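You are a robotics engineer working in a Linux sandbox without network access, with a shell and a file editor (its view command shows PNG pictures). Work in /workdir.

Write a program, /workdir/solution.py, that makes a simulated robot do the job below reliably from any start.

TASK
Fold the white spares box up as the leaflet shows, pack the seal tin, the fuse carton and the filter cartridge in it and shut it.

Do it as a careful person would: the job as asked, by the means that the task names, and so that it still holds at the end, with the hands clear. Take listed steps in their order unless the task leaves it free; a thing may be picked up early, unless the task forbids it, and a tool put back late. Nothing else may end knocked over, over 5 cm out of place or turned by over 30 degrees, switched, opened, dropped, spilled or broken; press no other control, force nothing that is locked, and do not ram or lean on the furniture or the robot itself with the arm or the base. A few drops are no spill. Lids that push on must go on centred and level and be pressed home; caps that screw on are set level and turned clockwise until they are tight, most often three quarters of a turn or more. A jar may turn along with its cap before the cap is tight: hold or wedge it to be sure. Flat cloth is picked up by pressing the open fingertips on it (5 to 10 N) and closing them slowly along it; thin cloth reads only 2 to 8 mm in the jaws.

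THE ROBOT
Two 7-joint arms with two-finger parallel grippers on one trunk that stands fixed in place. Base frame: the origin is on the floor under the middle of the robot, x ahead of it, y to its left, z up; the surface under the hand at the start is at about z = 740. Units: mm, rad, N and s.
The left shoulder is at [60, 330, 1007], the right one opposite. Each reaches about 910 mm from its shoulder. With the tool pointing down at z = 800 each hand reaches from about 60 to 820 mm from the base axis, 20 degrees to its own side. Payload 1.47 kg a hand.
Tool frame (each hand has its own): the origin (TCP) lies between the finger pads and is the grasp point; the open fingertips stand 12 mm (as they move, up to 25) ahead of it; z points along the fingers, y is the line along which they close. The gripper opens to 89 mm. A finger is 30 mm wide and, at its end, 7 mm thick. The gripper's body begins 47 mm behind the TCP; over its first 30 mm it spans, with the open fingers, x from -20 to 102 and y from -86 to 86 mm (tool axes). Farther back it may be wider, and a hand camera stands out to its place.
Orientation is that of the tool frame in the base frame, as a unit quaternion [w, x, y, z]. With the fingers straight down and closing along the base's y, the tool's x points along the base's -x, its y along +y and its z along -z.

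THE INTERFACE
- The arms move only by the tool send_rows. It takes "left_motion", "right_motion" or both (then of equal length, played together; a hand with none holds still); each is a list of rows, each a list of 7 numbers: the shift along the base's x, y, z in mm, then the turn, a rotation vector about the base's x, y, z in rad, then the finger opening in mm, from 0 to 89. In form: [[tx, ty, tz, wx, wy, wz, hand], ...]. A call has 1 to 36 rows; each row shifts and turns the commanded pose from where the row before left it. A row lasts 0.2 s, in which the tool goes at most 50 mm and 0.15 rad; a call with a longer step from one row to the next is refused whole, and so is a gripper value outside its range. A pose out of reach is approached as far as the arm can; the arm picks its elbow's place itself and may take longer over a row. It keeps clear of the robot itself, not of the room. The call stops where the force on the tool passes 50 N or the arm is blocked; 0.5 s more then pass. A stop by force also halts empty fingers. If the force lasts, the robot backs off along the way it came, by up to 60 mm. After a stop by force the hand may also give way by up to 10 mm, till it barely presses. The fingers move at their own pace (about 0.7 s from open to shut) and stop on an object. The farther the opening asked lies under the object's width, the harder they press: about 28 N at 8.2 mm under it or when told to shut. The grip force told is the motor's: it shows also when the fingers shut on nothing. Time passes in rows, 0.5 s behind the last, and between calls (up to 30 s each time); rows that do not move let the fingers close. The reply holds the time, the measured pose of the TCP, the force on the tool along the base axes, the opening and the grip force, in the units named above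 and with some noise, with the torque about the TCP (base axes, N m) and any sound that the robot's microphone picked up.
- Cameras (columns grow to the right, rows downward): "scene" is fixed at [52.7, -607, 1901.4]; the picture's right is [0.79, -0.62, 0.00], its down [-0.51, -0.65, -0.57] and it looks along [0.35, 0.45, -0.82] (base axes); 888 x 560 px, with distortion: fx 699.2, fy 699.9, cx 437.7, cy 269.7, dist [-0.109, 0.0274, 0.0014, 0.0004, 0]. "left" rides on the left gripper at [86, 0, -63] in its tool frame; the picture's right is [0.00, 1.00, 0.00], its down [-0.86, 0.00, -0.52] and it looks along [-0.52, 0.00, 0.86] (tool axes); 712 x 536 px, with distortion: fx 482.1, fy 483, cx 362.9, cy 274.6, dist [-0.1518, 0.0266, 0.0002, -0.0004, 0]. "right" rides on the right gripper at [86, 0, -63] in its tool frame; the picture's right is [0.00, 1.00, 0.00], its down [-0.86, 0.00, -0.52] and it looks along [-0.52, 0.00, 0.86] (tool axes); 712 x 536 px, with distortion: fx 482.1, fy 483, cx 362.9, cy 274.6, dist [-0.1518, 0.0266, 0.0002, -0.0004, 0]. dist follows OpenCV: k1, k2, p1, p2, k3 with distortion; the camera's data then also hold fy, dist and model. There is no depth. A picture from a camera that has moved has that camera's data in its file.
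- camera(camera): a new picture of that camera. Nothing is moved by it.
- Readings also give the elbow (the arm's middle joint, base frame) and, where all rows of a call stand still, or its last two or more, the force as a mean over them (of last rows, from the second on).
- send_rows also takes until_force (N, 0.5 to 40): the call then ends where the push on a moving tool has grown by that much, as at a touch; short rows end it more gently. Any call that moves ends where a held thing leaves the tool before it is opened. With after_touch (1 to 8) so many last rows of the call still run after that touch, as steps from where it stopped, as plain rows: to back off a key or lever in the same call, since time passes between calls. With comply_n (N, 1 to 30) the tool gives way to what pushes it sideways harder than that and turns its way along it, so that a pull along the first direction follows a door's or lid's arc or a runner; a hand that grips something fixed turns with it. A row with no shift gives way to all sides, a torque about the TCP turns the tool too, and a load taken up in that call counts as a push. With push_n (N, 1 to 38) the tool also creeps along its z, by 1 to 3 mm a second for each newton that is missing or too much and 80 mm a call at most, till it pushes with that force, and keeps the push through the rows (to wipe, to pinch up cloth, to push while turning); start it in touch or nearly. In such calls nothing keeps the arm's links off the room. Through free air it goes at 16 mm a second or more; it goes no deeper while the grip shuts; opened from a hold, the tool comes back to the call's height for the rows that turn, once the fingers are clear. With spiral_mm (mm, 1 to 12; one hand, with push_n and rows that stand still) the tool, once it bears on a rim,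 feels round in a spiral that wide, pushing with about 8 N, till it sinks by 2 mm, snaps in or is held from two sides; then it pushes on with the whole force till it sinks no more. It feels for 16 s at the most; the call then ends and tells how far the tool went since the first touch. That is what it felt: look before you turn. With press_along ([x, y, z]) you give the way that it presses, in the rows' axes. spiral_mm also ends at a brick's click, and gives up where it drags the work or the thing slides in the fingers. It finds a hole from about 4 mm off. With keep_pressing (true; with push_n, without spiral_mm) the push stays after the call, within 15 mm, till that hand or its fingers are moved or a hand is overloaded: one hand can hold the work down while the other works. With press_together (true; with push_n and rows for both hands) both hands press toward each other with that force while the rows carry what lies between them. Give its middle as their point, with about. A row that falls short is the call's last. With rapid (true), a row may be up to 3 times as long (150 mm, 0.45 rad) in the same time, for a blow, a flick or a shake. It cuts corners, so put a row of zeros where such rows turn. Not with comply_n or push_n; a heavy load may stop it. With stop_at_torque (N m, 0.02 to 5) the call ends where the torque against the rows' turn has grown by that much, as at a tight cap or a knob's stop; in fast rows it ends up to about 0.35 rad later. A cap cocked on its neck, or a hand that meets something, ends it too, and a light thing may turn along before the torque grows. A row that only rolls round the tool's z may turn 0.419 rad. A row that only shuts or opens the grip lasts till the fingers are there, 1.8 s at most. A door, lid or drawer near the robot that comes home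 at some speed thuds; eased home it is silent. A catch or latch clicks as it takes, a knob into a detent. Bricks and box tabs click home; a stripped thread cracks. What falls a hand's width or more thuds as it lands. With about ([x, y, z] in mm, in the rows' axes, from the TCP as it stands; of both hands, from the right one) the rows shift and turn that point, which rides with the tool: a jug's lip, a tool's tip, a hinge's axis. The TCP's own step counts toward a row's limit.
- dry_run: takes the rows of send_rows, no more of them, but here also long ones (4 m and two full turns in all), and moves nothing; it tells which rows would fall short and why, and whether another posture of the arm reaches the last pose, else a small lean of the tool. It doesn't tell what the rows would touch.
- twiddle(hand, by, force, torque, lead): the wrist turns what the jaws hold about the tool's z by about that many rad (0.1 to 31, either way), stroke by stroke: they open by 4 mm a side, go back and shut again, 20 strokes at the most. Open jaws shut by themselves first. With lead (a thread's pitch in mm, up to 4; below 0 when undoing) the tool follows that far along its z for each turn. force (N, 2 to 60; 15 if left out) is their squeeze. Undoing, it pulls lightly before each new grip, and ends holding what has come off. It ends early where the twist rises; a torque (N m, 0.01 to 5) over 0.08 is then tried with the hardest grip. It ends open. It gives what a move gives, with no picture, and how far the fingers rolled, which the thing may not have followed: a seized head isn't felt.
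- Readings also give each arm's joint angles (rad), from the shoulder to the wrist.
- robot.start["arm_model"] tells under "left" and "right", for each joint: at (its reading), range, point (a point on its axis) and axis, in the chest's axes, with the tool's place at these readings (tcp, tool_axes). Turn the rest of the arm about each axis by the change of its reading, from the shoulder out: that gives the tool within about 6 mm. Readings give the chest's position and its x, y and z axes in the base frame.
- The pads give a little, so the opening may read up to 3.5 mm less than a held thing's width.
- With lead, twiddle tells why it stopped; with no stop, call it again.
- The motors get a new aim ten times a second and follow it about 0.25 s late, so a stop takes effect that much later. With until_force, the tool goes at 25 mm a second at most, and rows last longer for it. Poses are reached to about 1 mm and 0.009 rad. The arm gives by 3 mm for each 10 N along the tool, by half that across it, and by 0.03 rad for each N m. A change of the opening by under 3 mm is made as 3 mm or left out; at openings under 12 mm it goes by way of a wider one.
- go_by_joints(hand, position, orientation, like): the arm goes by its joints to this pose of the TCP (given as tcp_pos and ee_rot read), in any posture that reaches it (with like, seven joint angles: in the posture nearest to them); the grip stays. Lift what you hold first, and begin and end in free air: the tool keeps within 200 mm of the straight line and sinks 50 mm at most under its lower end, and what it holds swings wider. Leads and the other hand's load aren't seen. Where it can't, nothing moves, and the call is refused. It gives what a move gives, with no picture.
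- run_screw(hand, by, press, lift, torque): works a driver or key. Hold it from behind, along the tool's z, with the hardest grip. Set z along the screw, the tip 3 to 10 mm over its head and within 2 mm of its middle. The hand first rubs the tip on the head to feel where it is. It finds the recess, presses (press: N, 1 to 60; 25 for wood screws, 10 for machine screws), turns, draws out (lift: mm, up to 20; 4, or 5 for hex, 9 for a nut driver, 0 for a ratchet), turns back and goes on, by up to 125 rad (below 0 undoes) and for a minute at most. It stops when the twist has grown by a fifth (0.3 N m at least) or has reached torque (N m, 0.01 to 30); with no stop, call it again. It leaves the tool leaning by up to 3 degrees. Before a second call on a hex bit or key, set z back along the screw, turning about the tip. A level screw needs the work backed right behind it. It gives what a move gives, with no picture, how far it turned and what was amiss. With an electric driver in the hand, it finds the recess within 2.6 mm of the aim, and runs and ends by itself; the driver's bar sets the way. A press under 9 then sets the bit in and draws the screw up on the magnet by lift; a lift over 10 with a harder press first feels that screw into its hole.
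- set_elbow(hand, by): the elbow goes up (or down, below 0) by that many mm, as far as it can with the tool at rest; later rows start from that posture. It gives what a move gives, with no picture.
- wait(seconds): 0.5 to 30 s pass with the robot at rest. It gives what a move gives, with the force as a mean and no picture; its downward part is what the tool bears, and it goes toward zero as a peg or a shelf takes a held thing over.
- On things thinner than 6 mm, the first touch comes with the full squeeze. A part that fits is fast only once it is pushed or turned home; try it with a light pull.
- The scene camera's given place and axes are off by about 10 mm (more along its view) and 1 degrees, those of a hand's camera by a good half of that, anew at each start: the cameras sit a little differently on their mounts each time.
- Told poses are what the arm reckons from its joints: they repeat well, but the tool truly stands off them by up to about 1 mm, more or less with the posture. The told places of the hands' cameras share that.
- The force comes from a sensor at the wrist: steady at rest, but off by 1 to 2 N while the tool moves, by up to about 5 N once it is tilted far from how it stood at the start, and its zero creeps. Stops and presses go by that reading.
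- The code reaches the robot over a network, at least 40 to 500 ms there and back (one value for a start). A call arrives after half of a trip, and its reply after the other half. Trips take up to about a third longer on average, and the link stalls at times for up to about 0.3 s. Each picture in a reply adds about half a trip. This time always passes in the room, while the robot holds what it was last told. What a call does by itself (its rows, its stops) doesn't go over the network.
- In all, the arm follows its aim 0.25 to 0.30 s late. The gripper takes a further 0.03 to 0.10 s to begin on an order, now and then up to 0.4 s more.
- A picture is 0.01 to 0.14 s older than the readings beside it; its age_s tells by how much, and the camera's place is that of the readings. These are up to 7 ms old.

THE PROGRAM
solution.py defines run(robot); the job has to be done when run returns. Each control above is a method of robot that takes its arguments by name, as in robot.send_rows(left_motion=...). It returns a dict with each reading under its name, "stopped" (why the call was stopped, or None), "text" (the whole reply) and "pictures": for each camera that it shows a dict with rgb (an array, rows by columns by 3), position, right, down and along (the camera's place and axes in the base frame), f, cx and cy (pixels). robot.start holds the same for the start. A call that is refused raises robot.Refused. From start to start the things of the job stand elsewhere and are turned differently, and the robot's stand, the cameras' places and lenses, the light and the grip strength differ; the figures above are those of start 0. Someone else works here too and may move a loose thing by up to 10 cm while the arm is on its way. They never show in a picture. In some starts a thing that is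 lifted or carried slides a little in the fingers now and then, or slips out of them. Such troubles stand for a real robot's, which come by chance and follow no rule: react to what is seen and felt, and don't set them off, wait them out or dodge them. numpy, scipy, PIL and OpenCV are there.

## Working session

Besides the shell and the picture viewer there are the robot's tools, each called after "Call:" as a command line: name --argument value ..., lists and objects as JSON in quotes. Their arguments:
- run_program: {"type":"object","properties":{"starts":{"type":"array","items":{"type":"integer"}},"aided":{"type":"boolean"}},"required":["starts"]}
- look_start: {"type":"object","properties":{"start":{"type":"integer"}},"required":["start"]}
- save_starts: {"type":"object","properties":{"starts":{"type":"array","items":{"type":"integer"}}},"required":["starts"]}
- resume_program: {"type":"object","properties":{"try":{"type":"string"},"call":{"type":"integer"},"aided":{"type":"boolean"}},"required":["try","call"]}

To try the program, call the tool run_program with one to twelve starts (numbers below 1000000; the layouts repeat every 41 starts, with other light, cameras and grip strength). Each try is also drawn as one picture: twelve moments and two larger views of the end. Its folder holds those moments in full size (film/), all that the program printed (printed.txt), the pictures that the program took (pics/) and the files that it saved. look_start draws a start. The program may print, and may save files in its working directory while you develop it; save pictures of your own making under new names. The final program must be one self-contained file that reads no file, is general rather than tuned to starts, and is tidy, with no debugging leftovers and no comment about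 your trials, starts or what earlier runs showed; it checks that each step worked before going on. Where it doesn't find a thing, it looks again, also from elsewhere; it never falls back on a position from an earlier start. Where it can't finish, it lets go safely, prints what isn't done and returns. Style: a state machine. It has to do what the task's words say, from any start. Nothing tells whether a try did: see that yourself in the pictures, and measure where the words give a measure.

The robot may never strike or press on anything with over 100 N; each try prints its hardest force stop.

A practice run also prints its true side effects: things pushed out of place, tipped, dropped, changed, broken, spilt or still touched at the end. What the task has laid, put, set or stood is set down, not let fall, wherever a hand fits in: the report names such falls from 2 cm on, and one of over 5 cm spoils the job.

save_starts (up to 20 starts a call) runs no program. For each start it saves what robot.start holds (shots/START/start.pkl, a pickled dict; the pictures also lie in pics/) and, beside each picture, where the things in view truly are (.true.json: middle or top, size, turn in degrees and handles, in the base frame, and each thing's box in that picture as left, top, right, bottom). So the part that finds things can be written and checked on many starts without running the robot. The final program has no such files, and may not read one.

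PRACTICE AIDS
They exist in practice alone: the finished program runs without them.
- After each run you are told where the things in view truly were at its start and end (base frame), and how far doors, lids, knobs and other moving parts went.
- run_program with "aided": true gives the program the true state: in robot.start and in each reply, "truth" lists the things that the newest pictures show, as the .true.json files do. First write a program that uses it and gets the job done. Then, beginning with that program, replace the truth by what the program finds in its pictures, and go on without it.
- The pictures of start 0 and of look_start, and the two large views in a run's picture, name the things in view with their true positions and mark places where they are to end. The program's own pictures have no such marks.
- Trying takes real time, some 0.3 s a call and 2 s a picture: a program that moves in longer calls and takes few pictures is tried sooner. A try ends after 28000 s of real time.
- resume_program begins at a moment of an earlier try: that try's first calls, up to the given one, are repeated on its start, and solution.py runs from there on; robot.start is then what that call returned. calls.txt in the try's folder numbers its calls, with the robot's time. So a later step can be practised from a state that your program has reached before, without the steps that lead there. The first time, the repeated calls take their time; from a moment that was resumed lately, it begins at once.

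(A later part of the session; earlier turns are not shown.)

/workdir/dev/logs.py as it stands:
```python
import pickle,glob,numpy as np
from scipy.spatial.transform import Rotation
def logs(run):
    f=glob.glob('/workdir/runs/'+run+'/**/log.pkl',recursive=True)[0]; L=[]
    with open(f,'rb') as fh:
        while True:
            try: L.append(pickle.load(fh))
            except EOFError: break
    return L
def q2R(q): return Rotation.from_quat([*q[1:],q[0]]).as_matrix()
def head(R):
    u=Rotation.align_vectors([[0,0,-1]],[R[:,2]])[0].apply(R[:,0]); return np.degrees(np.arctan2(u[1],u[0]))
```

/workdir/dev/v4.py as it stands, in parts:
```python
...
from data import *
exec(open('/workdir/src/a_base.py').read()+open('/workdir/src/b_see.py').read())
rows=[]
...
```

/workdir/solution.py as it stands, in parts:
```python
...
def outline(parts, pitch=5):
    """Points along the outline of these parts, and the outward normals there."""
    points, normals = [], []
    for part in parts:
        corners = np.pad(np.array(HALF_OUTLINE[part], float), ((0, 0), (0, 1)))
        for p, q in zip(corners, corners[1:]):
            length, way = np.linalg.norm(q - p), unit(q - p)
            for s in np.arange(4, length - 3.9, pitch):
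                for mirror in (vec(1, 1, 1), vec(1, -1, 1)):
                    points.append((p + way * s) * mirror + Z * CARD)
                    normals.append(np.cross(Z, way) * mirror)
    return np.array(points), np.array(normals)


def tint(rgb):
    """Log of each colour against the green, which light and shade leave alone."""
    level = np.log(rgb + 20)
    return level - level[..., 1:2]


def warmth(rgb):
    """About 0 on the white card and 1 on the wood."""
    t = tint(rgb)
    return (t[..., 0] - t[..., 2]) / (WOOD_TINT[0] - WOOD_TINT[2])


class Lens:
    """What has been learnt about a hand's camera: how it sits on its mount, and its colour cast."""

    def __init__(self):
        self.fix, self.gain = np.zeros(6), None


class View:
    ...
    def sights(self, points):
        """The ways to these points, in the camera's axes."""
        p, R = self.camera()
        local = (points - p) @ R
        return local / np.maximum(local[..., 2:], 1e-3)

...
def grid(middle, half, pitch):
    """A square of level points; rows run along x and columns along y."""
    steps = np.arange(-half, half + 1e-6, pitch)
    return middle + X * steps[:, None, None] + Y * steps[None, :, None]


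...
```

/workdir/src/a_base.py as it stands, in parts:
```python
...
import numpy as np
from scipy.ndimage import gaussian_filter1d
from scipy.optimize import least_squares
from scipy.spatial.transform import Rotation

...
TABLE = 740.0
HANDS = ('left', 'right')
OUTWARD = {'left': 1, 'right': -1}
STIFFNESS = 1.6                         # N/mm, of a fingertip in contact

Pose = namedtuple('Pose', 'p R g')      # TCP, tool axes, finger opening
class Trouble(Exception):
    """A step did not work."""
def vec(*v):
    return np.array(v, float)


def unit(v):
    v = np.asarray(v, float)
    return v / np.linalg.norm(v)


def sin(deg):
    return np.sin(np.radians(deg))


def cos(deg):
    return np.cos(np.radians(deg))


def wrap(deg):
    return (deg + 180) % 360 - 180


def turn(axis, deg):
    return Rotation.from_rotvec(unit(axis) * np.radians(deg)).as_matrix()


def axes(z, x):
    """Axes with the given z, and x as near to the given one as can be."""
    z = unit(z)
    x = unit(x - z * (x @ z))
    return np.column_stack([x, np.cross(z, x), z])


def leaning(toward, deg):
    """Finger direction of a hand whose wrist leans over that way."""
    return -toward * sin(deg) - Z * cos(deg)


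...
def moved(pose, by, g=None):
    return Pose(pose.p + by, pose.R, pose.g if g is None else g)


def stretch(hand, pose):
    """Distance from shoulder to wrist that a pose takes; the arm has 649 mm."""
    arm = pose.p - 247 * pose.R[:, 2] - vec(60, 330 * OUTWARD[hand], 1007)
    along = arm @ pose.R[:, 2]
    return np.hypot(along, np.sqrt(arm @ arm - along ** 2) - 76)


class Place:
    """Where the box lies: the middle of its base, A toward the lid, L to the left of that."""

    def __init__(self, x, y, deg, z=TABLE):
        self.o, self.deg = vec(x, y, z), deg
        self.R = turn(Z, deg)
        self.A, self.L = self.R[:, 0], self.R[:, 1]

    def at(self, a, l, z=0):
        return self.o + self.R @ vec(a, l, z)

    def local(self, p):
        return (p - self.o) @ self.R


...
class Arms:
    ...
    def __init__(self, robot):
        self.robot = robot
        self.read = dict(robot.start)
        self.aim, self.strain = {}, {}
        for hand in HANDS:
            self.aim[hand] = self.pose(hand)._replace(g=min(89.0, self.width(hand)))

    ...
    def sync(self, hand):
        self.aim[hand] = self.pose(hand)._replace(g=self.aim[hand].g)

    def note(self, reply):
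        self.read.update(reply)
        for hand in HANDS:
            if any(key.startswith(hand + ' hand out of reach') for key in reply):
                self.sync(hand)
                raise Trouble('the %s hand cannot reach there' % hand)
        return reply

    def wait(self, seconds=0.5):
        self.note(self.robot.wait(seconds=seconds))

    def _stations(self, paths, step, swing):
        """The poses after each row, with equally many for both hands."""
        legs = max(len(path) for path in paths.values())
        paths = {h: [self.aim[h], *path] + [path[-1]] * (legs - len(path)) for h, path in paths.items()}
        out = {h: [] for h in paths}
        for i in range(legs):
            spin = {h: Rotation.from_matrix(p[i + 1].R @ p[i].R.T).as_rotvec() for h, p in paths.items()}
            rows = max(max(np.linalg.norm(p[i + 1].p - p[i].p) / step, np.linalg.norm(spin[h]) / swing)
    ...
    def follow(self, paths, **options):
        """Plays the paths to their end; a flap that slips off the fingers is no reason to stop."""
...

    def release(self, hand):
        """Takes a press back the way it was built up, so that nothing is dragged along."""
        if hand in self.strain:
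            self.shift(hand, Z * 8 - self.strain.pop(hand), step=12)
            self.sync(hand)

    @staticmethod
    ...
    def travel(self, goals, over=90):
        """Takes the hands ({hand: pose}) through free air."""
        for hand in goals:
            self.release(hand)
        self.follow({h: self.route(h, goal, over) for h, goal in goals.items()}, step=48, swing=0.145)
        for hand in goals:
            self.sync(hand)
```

View /workdir/tmp/a.png

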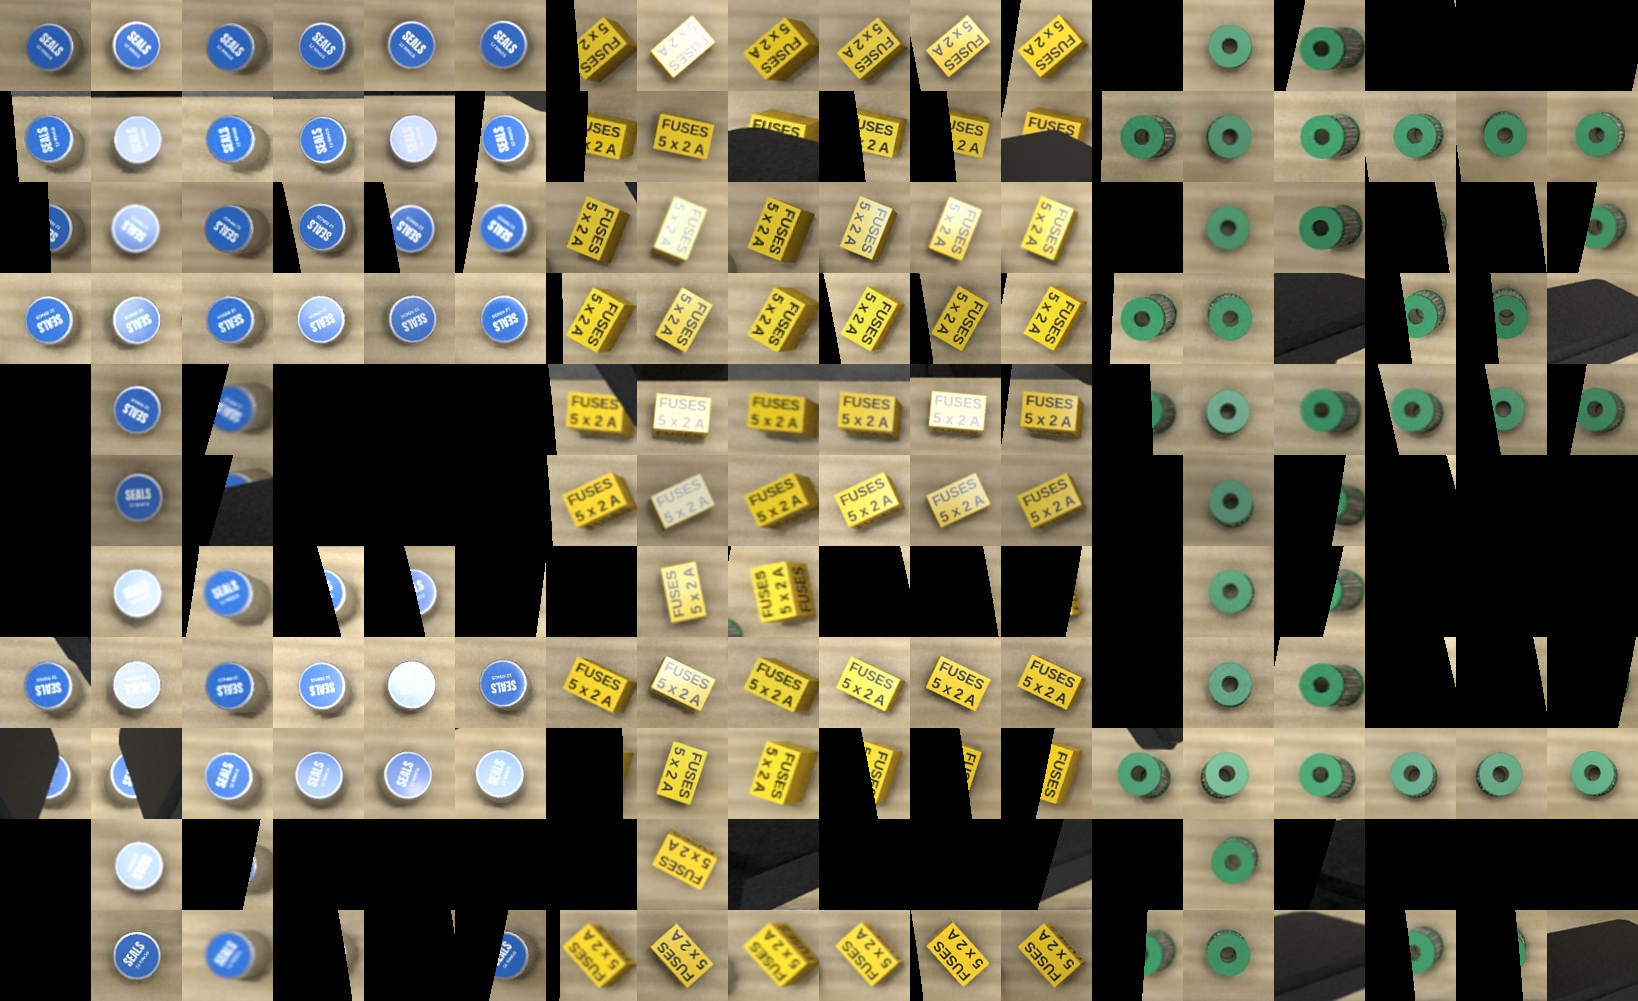

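```bash
cd /workdir; for r in 025 026 027 028 029; do echo "=== $r"; sed -n '/^def run(robot)/,$p' runs/${r}_start0/solution.py; cut -c1-170 runs/${r}_start0/printed.txt | tail -22; done 2>&1 | tail -150
```

```text
=== 025
def run(robot):
    robot=spy(robot); arms=Arms(robot)
    box=Place(449.5,152,6)
    roll_front(arms,'right',box,-box.L)
push(-14, 64, 22, 45) #2 t211 |r e=0.4,0.3,1.3 f=-1.2,0.2,1.7 w=44.5 | FW=85 IW=12 LBE=80 LFE=90 LS=92 RBE=87 RFE=90 RS=92 WT=58 @449,152,6
push(-37, 53, 22, 45) #3 t213 |r e=0.8,0.8,2.7 f=-0.9,0.9,4.3 w=46.0 | FW=90 IW=16 WT=69
push(-41, 32, 12, 45) #4 t215 |r e=0.8,1.0,8.7 f=-5.5,-3.3,13.7 w=49.1 | IW=38 LBE=81 RBE=88 WT=72
push(-28, 13, 0, 30) #5 t217 |r e=0.6,2.1,10.8 f=-4.9,-3.0,16.7 w=33.9 | IW=58 LBE=82 RBE=89 WT=99 @450,152,6
g22 #7 t219 |r e=4.3,2.2,13.9 f=-0.9,-2.2,19.7 w=33.5 | 
g15 #8 t220 |r e=7.8,2.3,13.7 f=3.7,-0.1,17.7 w=33.5 | 
squeezed #9 t222 |r e=8.6,2.3,14.1 f=4.0,-1.3,19.2 w=33.1 | 
open #11 t225 |r e=8.3,1.0,10.1 f=6.5,1.4,10.8 w=21.4 | IW=59 LBE=86 RBE=93 WT=98 @453,153,5
=== 026
def run(robot):
    robot=spy(robot); arms=Arms(robot)
    box=Place(449.5,152,6)
    roll_front(arms,'right',box,-box.L)
push #2 t211 |r e=-0.6,-0.5,0.4 f=-0.7,0.6,1.5 w=62.0 | FW=90 IW=13 LBE=79 LFE=90 LS=92 RBE=84 RFE=90 RS=92 WT=60 @449,152,6
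push(0, 43) #3 t213 |r e=-0.5,-0.4,0.8 f=-0.3,0.7,3.1 w=62.4 | IW=19 RBE=87 WT=70
push(20, 42) #4 t214 |r e=-0.7,-0.0,1.5 f=-1.4,0.8,4.7 w=55.8 | IW=35 LBE=80 WT=73
   STOP 5 stopped in row 2 (right hand): the held thing left the tool; the commanded pose is now the
push(40, 40) #6 t217 |r e=0.3,-0.2,1.2 f=0.9,0.4,3.2 w=44.1 | FW=89 IW=42 RBE=88 WT=84
   STOP 7 stopped in row 2 (right hand): the held thing left the tool; the commanded pose is now the
push(60, 38) #8 t219 |r e=0.2,-0.2,0.6 f=0.4,-0.4,2.8 w=31.6 | FW=88 IW=47 WT=97
push(70, 37) #9 t221 |r e=0.0,0.1,0.8 f=0.2,-0.5,3.5 w=25.0 | FW=89 IW=57 WT=98
push(80, 36) #10 t222 |r e=1.5,-0.1,1.4 f=1.8,-0.1,3.8 w=21.1 | IW=62 WT=97
squeezed #12 t225 |r e=3.1,-0.0,1.6 f=3.2,-0.2,3.2 w=20.3 | IW=68 WT=93
open #14 t227 |r e=0.5,-0.3,-0.1 f=2.6,-0.1,0.4 w=21.1 | IW=67 LBE=77 RBE=85 WT=94 @446,151,6
=== 027
def run(robot):
    robot=spy(robot); arms=Arms(robot)
    box=Place(449,152,6); hand='right'; camera=-box.L
    wall = Flap(box.at(-66.5, 0), -box.A, 58)
    def inner(out, z, lean, g):
        return pad_pose(wall, camera, out, z, lean, g, -1)
    for w in [(-31,19,0,34),(-33,13,0,36),(-35,6,0,38),(-27,6,0,30),(-20,6,0,22),(-4.5,6,0,0)]:
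        arms.go(hand, inner(*w), step=3, rest=2)
        show(arms,str(w),hand,box)
    robot.camera(camera=hand)
    arms.go(hand, inner(-14, 8, 0, 25), rest=2)
    show(arms,'open',hand,box)
    arms.robot.camera(camera=hand)
(-31, 19, 0, 34) #1 t221 |r e=0.6,0.5,0.4 f=1.2,-0.7,3.5 w=34.3 | FW=88 IW=46 LBE=80 LFE=90 LS=92 RBE=88 RFE=90 RS=92 WT=97 @449,152,6
(-33, 13, 0, 36) #2 t223 |r e=-0.4,0.7,0.7 f=1.1,-0.0,3.4 w=34.3 | IW=50
(-35, 6, 0, 38) #3 t224 |r e=0.2,-0.2,-0.8 f=1.9,0.3,1.6 w=37.8 | IW=48
(-27, 6, 0, 30) #4 t226 |r e=-0.0,-0.1,-1.2 f=2.3,-0.2,0.5 w=30.0 | BW=1 FW=89 IW=58 LBE=79 RBE=87 @448,151,6 TILT1
(-20, 6, 0, 22) #5 t228 |r e=-0.4,-0.0,-1.1 f=1.5,0.0,0.6 w=25.0 | IW=71 LBE=78 RBE=86 WT=91 @447,151,6
(-4.5, 6, 0, 0) #6 t230 |r e=-1.6,0.4,-1.7 f=-2.1,-0.1,0.5 w=9.4 | FW=90 IW=110 LBE=80 RBE=88 WT=70 @449,152,6
open #8 t232 |r e=0.1,-0.1,-1.1 f=0.2,0.3,0.5 w=25.4 | IW=108 WT=71
=== 028
def run(robot):
    robot=spy(robot); arms=Arms(robot)
    box=Place(449,152,6); hand='right'; camera=-box.L
    R=axes(-Z,camera)
    arms.go(hand, tip_at(box.at(-62.5,0,70),R,25), tip_at(box.at(-61,0,62),R,0), step=12, rest=2)
    show(arms,'above',hand,box)
    arms.touch(hand,-Z,10)
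    show(arms,'touch z%.1f'%box.local(tip_of(arms.pose(hand)))[2],hand,box)
    for i in range(6):
        arms.shift(hand,-Z*2,rest=1)
        show(arms,'press z%.1f'%box.local(tip_of(arms.pose(hand)))[2],hand,box)
    print(arms.read['text'][:900])
    arms.shift(hand,Z*50)
    show(arms,'up',hand,box)
    arms.shift('left',Z*60,89)
    robot.camera(camera='left')
    show(arms,'free',hand,box)
    arms.travel({'right':tip_at(box.at(-62,-200,150),R,60)})
    arms.travel({'left':tip_at(box.at(-20,0,80),axes(leaning(box.A,15),box.A),80)})
    robot.camera(camera='left')
left_tcp_pos: [524.1, 157.9, 786.9]
left_ee_rot: [0.004, 0.991, 0.048, -0.127]
left_wrist_force: [0.4, -0.5, 5.7]
left_still pressing with: 13
left_moment: [0.16, -0.03, -0.06]
left_width: 72.9
left_gripper_force: 0.2
left_joint angles: [0.091, 0.513, 0.248, 1.883, -0.024, 0.993, 0.436]
left_elbow: [246.2, 300.0, 1237.1]
right_tcp_pos: [387.9, 146.1, 819.2]
right_ee_rot: [-0.001, 0.744, -0.669, 0.002]
right_wrist_force: [-5.0, -6.4, 18.9]
right_moment: [-0.24, 0.19, 0.02]
right_width: 0.0
right_gripper_force: 21.7
right_joint angles: [1.382, 0.586, -0.483, 1.751, 0.335, 0.887, 2.217]
right_elbow: [122.1, -136.9, 1225.2]
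right joints allow a turn about the tool's z of: [1.222, -6.109]
chest position: [-0.3, -0.2, 1006.9]
chest axes: [[1.0, 0.0, 0.0004], [0.0, 1.0, 0.0003], [-0.0004, -0.0003, 1.0]]
up #9 t248 |r e=-1.0,-0.4,-0.4 f=0.1,0.3,0.3 w=0.0 | 
free #11 t249 |r e=-0.9,-0.3,-0.6 f=0.2,0.3,0.4 w=0.0 | LBE=79 LFE=90 RBE=82 @448,151,6
=== 029
def run(robot):
    robot=spy(robot); arms=Arms(robot)
    box=Place(449,152,6); hand='right'; camera=-box.L
    R=axes(-Z,camera)
    arms.go(hand, tip_at(box.at(-62.8,0,14),R,25), step=12)
    arms.go(hand, tip_at(box.at(-62.8,0,14),R,0), step=12, rest=2)
    show(arms,'shut',hand,box)
    for i in range(5):
        arms.shift(hand,-Z*3,rest=1)
        show(arms,'down z%.1f'%box.local(tip_of(arms.pose(hand)))[2],hand,box)
    arms.shift(hand,Z*12,rest=1)
    arms.shift(hand,Z*1,25,rest=1)
    show(arms,'open',hand,box)
    arms.go(hand, tip_at(box.at(-62.5,0,70),R,25), tip_at(box.at(-61,0,62),R,0),tip_at(box.at(-61,0,57),R,0), step=12, rest=2)
    for f in (20,30,38):
        arms.press(hand,f)
        show(arms,'press z%.1f'%box.local(tip_of(arms.pose(hand)))[2],hand,box)
    arms.shift(hand,Z*50)
    show(arms,'up',hand,box)
shut #2 t235 |r e=-0.7,-0.8,-0.3 f=-1.8,-1.7,0.5 w=9.8 | FW=90 IW=108 LBE=80 LS=92 RBE=88 RFE=90 RS=92 WT=72 @449,152,6
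down z12.9 #3 t237 |r e=-0.2,0.2,2.3 f=-2.6,-3.4,3.9 w=9.8 | @450,153,6
down z12.8 #4 t238 |r e=-0.0,0.4,5.2 f=-2.3,-2.4,7.5 w=9.8 | LBE=81 RBE=89
down z12.7 #5 t239 |r e=0.1,0.5,8.1 f=-4.9,-4.8,14.1 w=9.8 | 
down z12.7 #6 t240 |r e=0.1,0.5,11.1 f=-7.7,-7.4,20.3 w=9.8 | WT=73
down z12.6 #7 t242 |r e=0.3,0.6,14.0 f=-9.1,-9.1,25.0 w=9.8 | IW=107
open #9 t244 |r e=-0.2,-0.3,-0.5 f=0.2,0.5,0.4 w=25.4 | IW=105 WT=74
   SOUND 11 heard: click, click
press z53.4 #12 t250 |r e=0.0,0.0,0.0 f=1.2,1.3,15.9 w=0.0 | IW=91 LBE=82 WT=88
press z52.8 #14 t253 |r e=0.0,0.0,0.0 f=1.5,2.0,28.1 w=0.0 | IW=86 WT=94
press z52.6 #17 t258 |r e=0.0,0.0,0.0 f=-0.9,-0.6,40.3 w=0.0 | IW=85
up #18 t259 |r e=-8.2,-8.8,-28.3 f=0.2,0.7,0.3 w=0.0 | LBE=75 RBE=85 @445,149,8
```

```bash
cd /workdir; python - <<'E'
import sys; sys.path.insert(0,'/workdir/dev')
from logs import *
for n,name,kw,r in logs('029_start0'):
    if n==11: print({k:v for k,v in r.items() if k!='truth'})
for run in ('031_start0',):
  for n,name,kw,r in logs(run):
    if r.get('stopped'): print(n,r['stopped'])
E
grep -h "grip\|down z\|turned" runs/03[01]_start0/printed.txt | cut -c1-150
```

```text
{'stopped': None, 'time_s': 248.8, 'left_tcp_pos': [524.0, 158.4, 786.7], 'left_ee_rot': [0.004, 0.991, 0.049, -0.127], 'left_wrist_force': [0.2, 0.2, 6.0], 'left_mean force': [0.08, 0.24, 5.98], 'left_still pressing with': 13, 'left_moment': [0.19, -0.03, -0.05], 'left_width': 72.9, 'left_gripper_force': 0.6, 'left_joint angles': [0.091, 0.513, 0.248, 1.883, -0.024, 0.993, 0.438], 'left_elbow': [246.1, 300.0, 1236.9], 'right_tcp_pos': [389.4, 145.5, 817.9], 'right_ee_rot': [-0.001, 0.742, -0.67, 0.001], 'right_wrist_force': [-4.7, -7.5, 20.3], 'right_mean force': [-3.3, -5.27, 14.03], 'right_still pressing with': 20, 'right_moment': [-0.25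, 0.16, 0.04], 'right_width': 0.0, 'right_gripper_force': 21.8, 'right_joint angles': [1.377, 0.59, -0.482, 1.749, 0.337, 0.883, 2.22], 'right_elbow': [123.1, -137.0, 1224.9], "right joints allow a turn about the tool's z of": [1.222, -6.109], 'chest position': [-0.3, -0.3, 1006.9], 'chest axes': [[1.0, 0.0, 0.0005], [0.0, 1.0, 0.0003], [-0.0005, -0.0003, 1.0]], 'heard': 'click, click'}
11 stopped in row 9 (right hand): the force on the tool changed by as much as was asked; the commanded pose now lies on the row's line, as far along as the tool got
19 stopped in row 7 (right hand): the force on the tool changed by as much as was asked; the commanded pose now lies on the row's line, as far along as the tool got
27 stopped in row 8 (right hand): the force on the tool changed by as much as was asked; the commanded pose now lies on the row's line, as far along as the tool got
43 stopped in row 6 (left hand): the force on the tool changed by as much as was asked; the commanded pose now lies on the row's line, as far along as the tool got
54 stopped in row 9 (left hand): the force on the tool changed by as much as was asked; the commanded pose now lies on the row's line, as far along as the tool got
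64 stopped in row 6 (left hand): the force on the tool changed by as much as was asked; the commanded pose now lies on the row's line, as far along as the tool got
grip seal tin #8 t265 |r e=-0.5,0.5,0.5 f=0.2,0.0,0.8 w=49.1 | RBE=82
down z10.4 #11 t272 |r e=0.7,-0.3,0.0 f=0.5,0.3,0.9 w=49.1 | FW=89 LBE=79 WT=88
grip fuse carton #16 t282 |r e=0.2,0.1,0.1 f=0.4,0.1,0.8 w=56.2 | 
down z10.4 #19 t289 |r e=-0.0,0.1,0.0 f=0.2,0.2,1.2 w=56.2 | FW=90
grip filter cartridge #24 t299 |r e=0.3,-0.4,-0.4 f=0.5,0.2,0.5 w=42.1 | 
down z9.5 #27 t308 |r e=-0.4,0.5,0.0 f=0.3,-0.2,0.7 w=42.1 | RBE=82 RS=92
turned #34 t326 |r e=0.1,-0.7,0.6 f=0.0,0.3,0.3 w=9.8 | @449,20,90
```

```bash
cd /workdir; git init -q 2>/dev/null; rm -f src/c_fold.py src/d_lid.py
python - <<'E'
s=open('src/a_base.py').read()
s=s.replace('''    arm = pose.p - 247 * pose.R[:, 2] - vec(60, 330 * OUTWARD[hand], 1007)
    along = arm @ pose.R[:, 2]
    return np.hypot(along, np.sqrt(arm @ arm - along ** 2) - 76)
''','''    arm = pose.p - 247 * pose.R[:, 2] - SHOULDER[hand]
    along = arm @ pose.R[:, 2]
    return np.hypot(along, np.sqrt(np.sum(arm * arm, axis=-1) - along ** 2) - 76)
''')
s=s.replace('''STIFFNESS = 1.6 ''','''SHOULDER = {hand: np.array([60, 330 * OUTWARD[hand], 1007]) for hand in HANDS}
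STIFFNESS = 1.6 ''')
s=s.replace('''    """Where the box lies: the middle of its base, A toward the lid, L to the left of that."""

    def __init__(self, x, y, deg, z=TABLE):
        self.o, self.deg = vec(x, y, z), deg''','''    """Where a thing lies. For the box: the middle of its base, A toward the lid, L to the left of that."""

    def __init__(self, x, y, deg):
        self.o, self.deg = vec(x, y, TABLE), deg''')
s=s.replace('''    def local(self, p):
        return (p - self.o) @ self.R
''','''    def world(self, points):
        return self.o + points @ self.R.T

    def local(self, points):
        return (points - self.o) @ self.R
''')
s=s.replace('''        self.aim, self.strain = {}, {}
''','''        self.aim, self.strain, self.heard = {}, {}, ''
''')
s=s.replace('''        self.read.update(reply)
        for hand in HANDS:
            if any(key.startswith(hand + ' hand out of reach') for key in reply):
                self.sync(hand)
                raise Trouble('the %s hand cannot reach there' % hand)
        return reply

    def wait(self, seconds=0.5):
        self.note(self.robot.wait(seconds=seconds))
''','''        self.read.update(reply)
        self.heard += str(reply.get('heard', ''))
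        for hand in HANDS:
            if any(key.startswith(hand + ' hand out of reach') for key in reply):
                raise Trouble('the %s hand cannot reach there' % hand)
        return reply

    def wait(self, seconds):
        self.note(self.robot.wait(seconds=seconds))

    def settle(self, hand, pose):
        """Goes to the pose with the elbow up and the wrist in the middle of its range."""
        x, y, z, w = Rotation.from_matrix(pose.R).as_quat().tolist()
        self.note(self.robot.go_by_joints(hand=hand, position=pose.p.tolist(), orientation=[w, x, y, z],
                                          like=[0.2, -0.5, 0.0, 2.2, -0.1, 0.9, 0.3]))
        self.sync(hand)
''')
s=s.replace('''    def release(self, hand):
        """Takes a press back the way it was built up, so that nothing is dragged along."""
        if hand in self.strain:
            self.shift(hand, Z * 8 - self.strain.pop(hand), step=12)
            self.sync(hand)
''','''    def release(self, *hands):
        """Takes presses back the way they were built up, so that nothing is dragged along."""
        paths = {h: [moved(self.aim[h], Z * 8 - self.strain.pop(h))] for h in hands if h in self.strain}
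        if paths:
            self.follow(paths, step=12)
        for hand in paths:
            self.sync(hand)
''')
s=s.replace('''        for hand in goals:
            self.release(hand)
''','''        self.release(*goals)
''')
open('src/a_base.py','w').write(s)
E
cat > src/b_see.py <<'E'


# ---------------------------------------------------------------- the box and the spares

CARD, RIM = 3.0, 51.5                   # thickness of the card, height of the walls

# One half of the box's outline, part by part: its height, and its corners as (a, l).
HALF_OUTLINE = {
    'front': (CARD, [(-171.5, 0), (-171.5, 26), (-174.5, 28), (-174.5, 60), (-171.5, 62), (-171.5, 75), (-124.5, 78)]),
    'sides': (CARD, [(-121.6, 84), (-121.6, 119), (-103, 129), (-65, 129), (-63, 131), (63, 131), (65, 129),
                     (101.5, 129), (120.4, 119), (120.4, 84)]),
    'lid': (CARD, [(124, 84), (132, 94.5), (143, 103.7), (155, 111.2), (169, 118.5), (214.5, 118.5), (230.7, 77),
                   (235, 75), (240, 71), (279.6, 59.7), (279.6, 0)]),
    'rim': (RIM, [(-68, 0), (-68, 76), (-63, 83), (55, 83)]),
}
FLAT = ('front', 'sides', 'lid')


def outline(parts, pitch=5):
    """Points along the outline of these parts, and the outward normals there."""
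    points, normals = [], []
    for height, corners in map(HALF_OUTLINE.get, parts):
        corners = [vec(a, l, height) for a, l in corners]
        for p, q in zip(corners, corners[1:]):
            length, way = np.linalg.norm(q - p), unit(q - p)
            for s in np.arange(4, length - 3.9, pitch):
                for mirror in (vec(1, 1, 1), vec(1, -1, 1)):
                    points.append((p + way * s) * mirror)
                    normals.append(np.cross(Z, way) * mirror)
    return np.array(points), np.array(normals)


def patch(a0, a1, l0, l1, z=0, pitch=15):
    """Points that cover a level rectangle, its border included."""
    a, l = (np.linspace(u, v, int(np.ceil(abs(v - u) / pitch)) + 1) for u, v in ((a0, a1), (l0, l1)))
    return np.array([(u, v, z) for u in a for v in l])


def circle(radius, z=0, count=36):
    return np.array([(radius * cos(t), radius * sin(t), z) for t in np.arange(count) * 360 / count])


# width: across the grip; body: points of its footprint; face: the corners of its coloured part;
# colour: a test of (log red/green, log blue/green); spot: its place in the box.
Spare = namedtuple('Spare', 'width round body face colour spot')
SPARES = {
    'seal tin': Spare(50, True, circle(25), circle(22.5, 20), lambda r, b: b - r > 0.3, (-14, 33)),
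    'fuse carton': Spare(56, False, patch(-28, 28, -18, 18, pitch=5),
                         np.vstack([patch(-28, 28, -18, 18, z, 60) for z in (0, 20)]),
                         lambda r, b: (b < -0.45) & (abs(r - 0.1) < 0.17), (34, 0)),
    'filter cartridge': Spare(44, True, circle(22), circle(22, 20), lambda r, b: (r < -0.25) & (b < -0.05), (-14, -36)),
}


# ---------------------------------------------------------------- seeing

WOOD = vec(0.085, 0, -0.185)            # tint of the table top
CAMERA, CAMERA_TILT = vec(86, 0, -63), 31


def tint(rgb):
    """Log of each colour against the green, which light and shade leave alone."""
    level = np.log(rgb + 20)
    return level - level[..., 1:2]


def warmth(rgb):
    """About 0 on the white card and 1 on the wood."""
    t = tint(rgb)
    return (t[..., 0] - t[..., 2]) / (WOOD[0] - WOOD[2])


def wooden(rgb):
    return (abs(warmth(rgb) - 1.1) < 0.55) & (abs(tint(rgb)[..., 0] - WOOD[0]) < 0.08) & (rgb[..., 1] > 55)


def looking(eye, target, heading=0):
    """The pose that has the hand's camera at `eye`, looking at `target`."""
    R = axes(target - eye, turn(Z, heading) @ X) @ turn(Y, CAMERA_TILT)
    return Pose(eye - R @ CAMERA, R, 89)


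def looking_down(x, y, height, heading=0, tilt=0):
    """The same, for a camera over (x, y) that looks down and by `tilt` back under its hand."""
    eye = vec(x, y, TABLE + height)
    return looking(eye, eye + leaning(turn(Z, heading) @ X, tilt), heading)


def grid(middle, half, pitch):
    """A square of level points; rows run along x and columns along y."""
    steps = np.arange(-half, half + 1e-6, pitch)
    return middle + X * steps[:, None, None] + Y * steps[None, :, None]


class Lens:
    """What has been learnt about a hand's camera: how it sits on its mount, and its colour cast."""

    def __init__(self):
        self.fix, self.gain = np.zeros(6), None


class View:
    """A picture of a hand's camera. The first one of a lens has to show mostly table."""

    def __init__(self, picture, lens):
        self.lens = lens
        self.focal, self.centre = vec(picture['f'], picture['fy']), vec(picture['cx'], picture['cy'])
        self.dist = vec(*picture['dist'])
        self.told = vec(*picture['position']), axes(picture['along'], vec(*picture['right']))
        rgb = np.asarray(picture['rgb'], np.float32)
        if lens.gain is None:
            upper = cv2.blur(rgb, (5, 5))[:len(rgb) * 2 // 3].reshape(-1, 3)
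            warm = warmth(upper)
            low, high = np.percentile(warm, [60, 85])
            lens.gain = np.exp(WOOD - np.median(tint(upper[(warm >= low) & (warm <= high)]), axis=0))
        self.rgb = np.maximum((rgb + 20) * lens.gain - 20, 0).astype(np.float32)

    def camera(self, fix=None):
        fix = self.lens.fix if fix is None else fix
        p, R = self.told
        return p + R @ fix[:3], R @ Rotation.from_rotvec(fix[3:]).as_matrix()

    def sights(self, points):
        """The ways to these points, in the camera's axes."""
        p, R = self.camera()
        local = (points - p) @ R
        return local / np.maximum(local[..., 2:], 1e-3)

    def colours(self, points):
        """The colours in which these points show; not a number where the picture ends."""
        x, y, _ = np.moveaxis(np.clip(self.sights(points), -2, 2), -1, 0)
        k1, k2, p1, p2, k3 = self.dist
        r2 = x * x + y * y
        radial = 1 + r2 * (k1 + r2 * (k2 + r2 * k3))
        u = self.focal[0] * (x * radial + 2 * p1 * x * y + p2 * (r2 + 2 * x * x)) + self.centre[0]
        v = self.focal[1] * (y * radial + 2 * p2 * x * y + p1 * (r2 + 2 * y * y)) + self.centre[1]
        u[r2 > 1.7] = -9
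        u, v = (w.reshape(len(w), -1).astype(np.float32) for w in (u, v))
        return cv2.remap(self.rgb, u, v, cv2.INTER_LINEAR, borderValue=(np.nan,) * 3).reshape(points.shape)

    def edges(self, box, points, normals, reach):
        """Which points of an outline have an edge from card to wood within `reach`, and the sights to it."""
        steps = np.arange(-reach - 3, reach + 3.1, 0.5)
        across = normals[:, None, None] * steps[:, None, None]
        along = np.cross(Z, normals)[:, None, None] * np.arange(-2, 3)[:, None]
        rgb = self.colours(box.world(points[:, None, None] + across + along)).mean(axis=2)
        warm, blue = warmth(rgb), rgb[..., 2]
        drop = np.nan_to_num(-gaussian_filter1d(blue, 1.5, axis=1, order=1, truncate=2.7)[:, 6:-6])
        card = (warm[:, :-12] < 0.4) & (blue[:, :-12] > 0.4 * np.median(self.rgb[::8, ::8, 2]))
        best = np.argmax(drop * (card & (warm[:, 12:] > 0.55)), axis=1)
        found = np.flatnonzero((best > 0) & (best < drop.shape[1] - 1))
        before, peak, after = (drop[found, best[found] + i] for i in (-1, 0, 1))
        between = np.clip((before - after) / (2 * (before - 2 * peak + after) - 1e-9), -1, 1)
        offset = steps[6:][best[found]] + 0.5 * between
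        return found, self.sights(box.world(points[found] + normals[found] * offset[:, None]))

    def spares(self, spare, middle, half, floor=0):
        """All patches near `middle` that have this spare's colour and shape, as (misfit, place)."""
        pitch = 1 if half < 200 else 2
        level = grid(vec(*middle[:2], TABLE + floor + 20), half, pitch)
        red, _, blue = np.moveaxis(tint(self.colours(level)), -1, 0)
        mask = spare.colour(red, blue).astype(np.uint8)
        for operation, size in ((cv2.MORPH_CLOSE, 3), (cv2.MORPH_OPEN, 3)):
            mask = cv2.morphologyEx(mask, operation, np.ones((size, size), np.uint8))
        eye, ways = self.camera()[0], circle(1)
        for contour in cv2.findContours(mask, cv2.RETR_EXTERNAL, cv2.CHAIN_APPROX_SIMPLE)[0]:
            if not 700 < cv2.contourArea(cv2.convexHull(contour)) * pitch ** 2 < 4500:
                continue
            rim = level[contour[:, 0, 1], contour[:, 0, 0]]
            extent, centre = (rim @ ways.T).max(axis=0) + pitch / 2, rim.mean(axis=0)
            for deg in [0] if spare.round else range(0, 180, 2):
                rays = Place(*centre[:2], deg).world(spare.face) + Z * floor - eye
                gap = extent - ((eye + rays * (centre[2] - eye[2]) / rays[:, 2:]) @ ways.T).max(axis=0)
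                shift = 2 * gap @ ways / len(ways)
                yield np.sqrt(np.mean((gap - ways @ shift) ** 2)), Place(*(centre + shift)[:2], deg)


def bare(views, points):
    """The share of these points behind which some view shows the table."""
    return np.mean(np.any([wooden(view.colours(points)) for view in views], axis=0))


def match_box(views, parts, middle, half, turns):
    """The place where card inside the outline and wood outside it fit best, to some 5 mm."""
    pitch, margin = 4, 300
    points, normals = outline(parts)
    level = grid(middle + Z * points[0, 2], half + margin, pitch)
    wood = sum(np.nan_to_num(warmth(view.colours(level)).clip(0, 1) - 0.5) for view in views).astype(np.float32)
    best = -np.inf, None
    for deg in turns:
        stamp = np.zeros((2 * margin // pitch + 1,) * 2, np.float32)
        for depth in (-12, -8, -4, 4, 8, 12):
            cells = np.rint(((points + normals * depth) @ turn(Z, deg).T + margin) / pitch).astype(int)
            np.add.at(stamp, (cells[:, 0], cells[:, 1]), np.sign(depth))
        _, score, _, (col, row) = cv2.minMaxLoc(cv2.matchTemplate(wood, stamp, cv2.TM_CCORR))
        if score > best[0]:
            best = score, Place(middle[0] - half + row * pitch, middle[1] - half + col * pitch, wrap(deg))
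    return best[1]


def fit_box(views, parts, box, reaches=(10, 5, 3), lenses=()):
    """Fits the place, and the mounts of `lenses`, to the edges. Also gives the share of the outline that fits."""
    points, normals = outline(parts)

    def misfits(x):
        fixes = {lens: x[3 + 6 * i:9 + 6 * i] for i, lens in enumerate(lenses)}
        gaps = []
        for view, (found, sights) in zip(views, edges):
            p, R = view.camera(fixes.get(view.lens))
            rays = sights @ R.T
            hits = p + rays * (TABLE + points[found, 2:] - p[2]) / rays[:, 2:]
            gaps.append(np.sum((Place(*x[:3]).local(hits) - points[found]) * normals[found], axis=1))
        return np.concatenate(gaps)

    x = np.concatenate([[*box.o[:2], box.deg], *(lens.fix for lens in lenses)])
    prior = np.concatenate([x[:3], np.zeros(len(x) - 3)])
    spread = np.concatenate([[30, 30, 10], *([3, 3, 5, 0.007, 0.007, 0.007] for _ in lenses)])
    for reach in reaches:
        edges = [view.edges(Place(*x[:3]), points, normals, reach) for view in views]
        x = least_squares(lambda x: np.concatenate([misfits(x), (x - prior) / spread]), x, x_scale=spread,
                          loss='soft_l1', f_scale=0.7).x
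        for i, lens in enumerate(lenses):
            lens.fix = x[3 + 6 * i:9 + 6 * i]
    fitting = np.concatenate([found for found, _ in edges])[abs(misfits(x)) < 2]
    return Place(x[0], x[1], wrap(x[2])), len(set(fitting)) / len(points)
E
cat > src/c_room.py <<'E'


# ---------------------------------------------------------------- room on the table

# What the box and the fingers take up at the table's level, and what the hands take up above it.
BLANK = outline(FLAT, 14)[0]
TRAY = np.vstack([outline(['lid'], 14)[0], outline(['rim'], 14)[0]])
LID_ROOM = [patch(120, 225, -120, 120), patch(225, 280, -72, 72)]
FOLD_LOW = np.vstack([patch(-195, -120, -80, 80), patch(-135, 135, -142, 142), patch(-25, 25, -160, 160), *LID_ROOM])
FOLD_HIGH = patch(-200, 220, -240, 240, pitch=25)
SHUT_LOW = np.vstack([patch(-90, 120, -90, 90), patch(165, 215, -148, 148), patch(280, 305, -25, 25), *LID_ROOM])
SHUT_HIGH = np.vstack([patch(-250, 300, -190, 190, pitch=25), patch(300, 400, -110, 110, pitch=25)])
PIVOT = vec(52, 0, 0)                   # the middle of the blank


def spread(points, places):
    """Where the points of a thing lie for each (x, y, deg) of an array of places."""
    x, y, deg = np.moveaxis(np.asarray(places, float)[..., None], -2, 0)
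    a, l = points[:, 0], points[:, 1]
    return np.stack([x + a * cos(deg) - l * sin(deg), y + a * sin(deg) + l * cos(deg)], axis=-1)


def numbers(place):
    return vec(*place.o[:2], place.deg)


def gap(points, others):
    """The least distance, seen from above, between two sets of points."""
    return cKDTree(others[:, :2]).query(points[..., :2])[0].min(axis=-1)


def beyond(value, limit):
    return np.maximum(value - limit, 0)


def in_way(points, spares, margin=8):
    """For each spare, whether it lies among the points."""
    return np.array([np.linalg.norm(points - place.o[:2], axis=-1).min(axis=-1)
                     < np.linalg.norm(SPARES[name].body, axis=1).max() + margin for name, place in spares.items()])


class Room:
    """A map of the table top, which tells how far it is to the things that have to be left alone."""

    PITCH = 4

    def __init__(self, views, box):
        self.level = grid(vec(560, 0, TABLE), 720, self.PITCH)
        self.open = np.any([wooden(view.colours(self.level)) for view in views], axis=0)
        self.edge = self.level[np.argmax(self.open.sum(axis=1) * self.PITCH > 250), 0, 0]
        half = [vec(a, l, 0) for part in FLAT for a, l in HALF_OUTLINE[part][1]]
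        corners = self.cells(box.world(np.vstack([half, half[::-1] * vec(1, -1, 1)])))
        blank = cv2.fillPoly(np.zeros(self.open.shape, np.uint8), [corners[:, ::-1].astype(np.int32)], 1)
        self.open |= cv2.dilate(blank, np.ones((3, 3), np.uint8)) > 0
        self.to_any = self.to_tall = None

    def cells(self, points):
        return np.rint((points[..., :2] - self.level[0, 0, :2]) / self.PITCH).astype(int).clip(0, len(self.level) - 1)

    def read(self, chart, points):
        cells = self.cells(points)
        return chart[cells[..., 0], cells[..., 1]]

    def on_table(self, place):
        return np.mean(self.read(self.open, place.world(circle(45)))) > 0.4

    def measure(self, spares):
        """Sorts what else stands on the table: small things are taken to be low, all others to be tall."""
        ahead = self.level[..., 0]
        free = self.open | ((ahead > 185) & (ahead < self.edge + 12))
        for place in spares.values():
            free |= np.linalg.norm(self.level - place.o, axis=-1) < 42
        _, labels, stats, _ = cv2.connectedComponentsWithStats((~free).astype(np.uint8))
        area = stats[labels, cv2.CC_STAT_AREA] * self.PITCH ** 2 * ~free
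        self.to_any, self.to_tall = (
            self.PITCH * (distance_transform_edt(area <= least) - distance_transform_edt(area > least))
            for least in (500, 3500))

    def crowding(self, low, high=None, margin=14):
        """A cost that grows as low points come near anything, and high points near tall things."""
        cost = beyond(margin, self.read(self.to_any, low).min(axis=-1)) ** 2
        return cost if high is None else cost + beyond(0, self.read(self.to_tall, high).min(axis=-1)) ** 2 / 25

    def _choose(self, box, ideal, low, high, poses, spares, slack):
        """The best place near `ideal` for a piece of work; the present one, if it is not much worse."""
        places = np.array([numbers(box), *((x, y, ideal[2]) for x in self.edge + np.arange(90, 260, 10)
                                           for y in range(-200, 300, 10))])
        taken = spread(low, places)
        cost = self.crowding(taken, spread(high, places)) + 6 * in_way(taken, spares).sum(axis=0)
        cost += np.sum((wrap(places - ideal)[:, 2:] / 3) ** 2, axis=1)
        cost += np.sum(((places - ideal)[:, :2] / (25, 60)) ** 2, axis=1)
        cost += beyond(self.edge + 15 - low[:, 0].min() * cos(ideal[2]) * 0.66 + 90 * sin(ideal[2]), places[:, 0]) ** 2 / 4
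        for hand, pose in poses(Place(0, 0, ideal[2])):
            cost += beyond(stretch(hand, moved(pose, places * (1, 1, 0))), 600) ** 2 / 40
        return box if cost[0] < cost.min() + slack else Place(*places[np.argmin(cost)])

    def place_to_fold(self, box, spares):
        ideal = vec(max(self.edge + 170, 440), np.clip(box.o[1], 40, 140), 0)
        return self._choose(box, ideal, FOLD_LOW, FOLD_HIGH, fold_poses, spares, 12)

    def place_to_shut(self, box):
        return self._choose(box, vec(455, 20, 90), SHUT_LOW, SHUT_HIGH, shut_poses, {}, 6)

    def way(self, start, goal, shape, spares):
        """Places that lead a shape to the goal: straight there, or by way of a spot where it turns."""
        first, last = (vec(*place.world(PIVOT)[:2], place.deg) for place in (start, goal))
        last[2] = first[2] + wrap(last[2] - first[2])
        ends = [last] if abs(last[2] - first[2]) < 120 else [last, last - Z * 360 * np.sign(last[2] - first[2])]
        spots = patch(self.edge + 100, self.edge + 280, last[1] - 180, last[1] + 120, pitch=20)[:, :2]
        corners = np.array([np.linspace(first, last, 4)] + [[first, (*spot, first[2]), (*spot, end[2]), end]
                                                            for end in ends for spot in spots])
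        legs = [np.linspace(corners[:, i], corners[:, i + 1], count + 1, axis=1)[:, 1:]
                for i, count in enumerate((10, 30, 10))]
        ways = np.concatenate([corners[:, :1], *legs], axis=1)
        length = np.linalg.norm(np.diff(ways, axis=1) * (1, 1, 2), axis=-1).sum(axis=1)
        ways[..., :2] = spread(-PIVOT[None], ways)[..., 0, :]
        taken = spread(shape, ways)
        cost = (self.crowding(taken) + beyond(self.edge + 85, ways[..., 0]) ** 2).mean(axis=1) * 5 + length / 25
        cost += 6 * in_way(taken.reshape(len(ways), -1, 2), spares).sum(axis=0)
        return [Place(*place) for place in ways[np.argmin(cost)]]

    def spot_aside(self, name, spares, needed):
        """The nearest place for a spare where it is out of the way and easy to take again."""
        spots = patch(self.edge + 50, self.edge + 380, -600, 100, pitch=10)[:, None, :2]
        others = np.array([place.o for other, place in spares.items() if other != name])
        cost = self.crowding(spots, margin=90) + beyond(60, gap(spots, needed)) ** 2 + beyond(95, gap(spots, others)) ** 2
        cost += beyond(np.linalg.norm(spots[:, 0] - SHOULDER['right'][:2], axis=1), 620) ** 2
        cost += np.linalg.norm(spots[:, 0] - spares[name].o[:2], axis=1) / 10
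        return Place(*spots[np.argmin(cost), 0], spares[name].deg)
E
sed -i 's/^from scipy.ndimage import gaussian_filter1d/from scipy.ndimage import distance_transform_edt, gaussian_filter1d/; s/^from scipy.spatial.transform/from scipy.spatial import cKDTree\nfrom scipy.spatial.transform/' src/a_base.py; head -12 src/a_base.py
```

```text
"""Folds the white spares box, packs the three spares into it and shuts it."""
import re
from collections import namedtuple

import cv2
import numpy as np
from scipy.ndimage import distance_transform_edt, gaussian_filter1d
from scipy.optimize import least_squares
from scipy.spatial import cKDTree
from scipy.spatial.transform import Rotation

# ---------------------------------------------------------------- geometry
```

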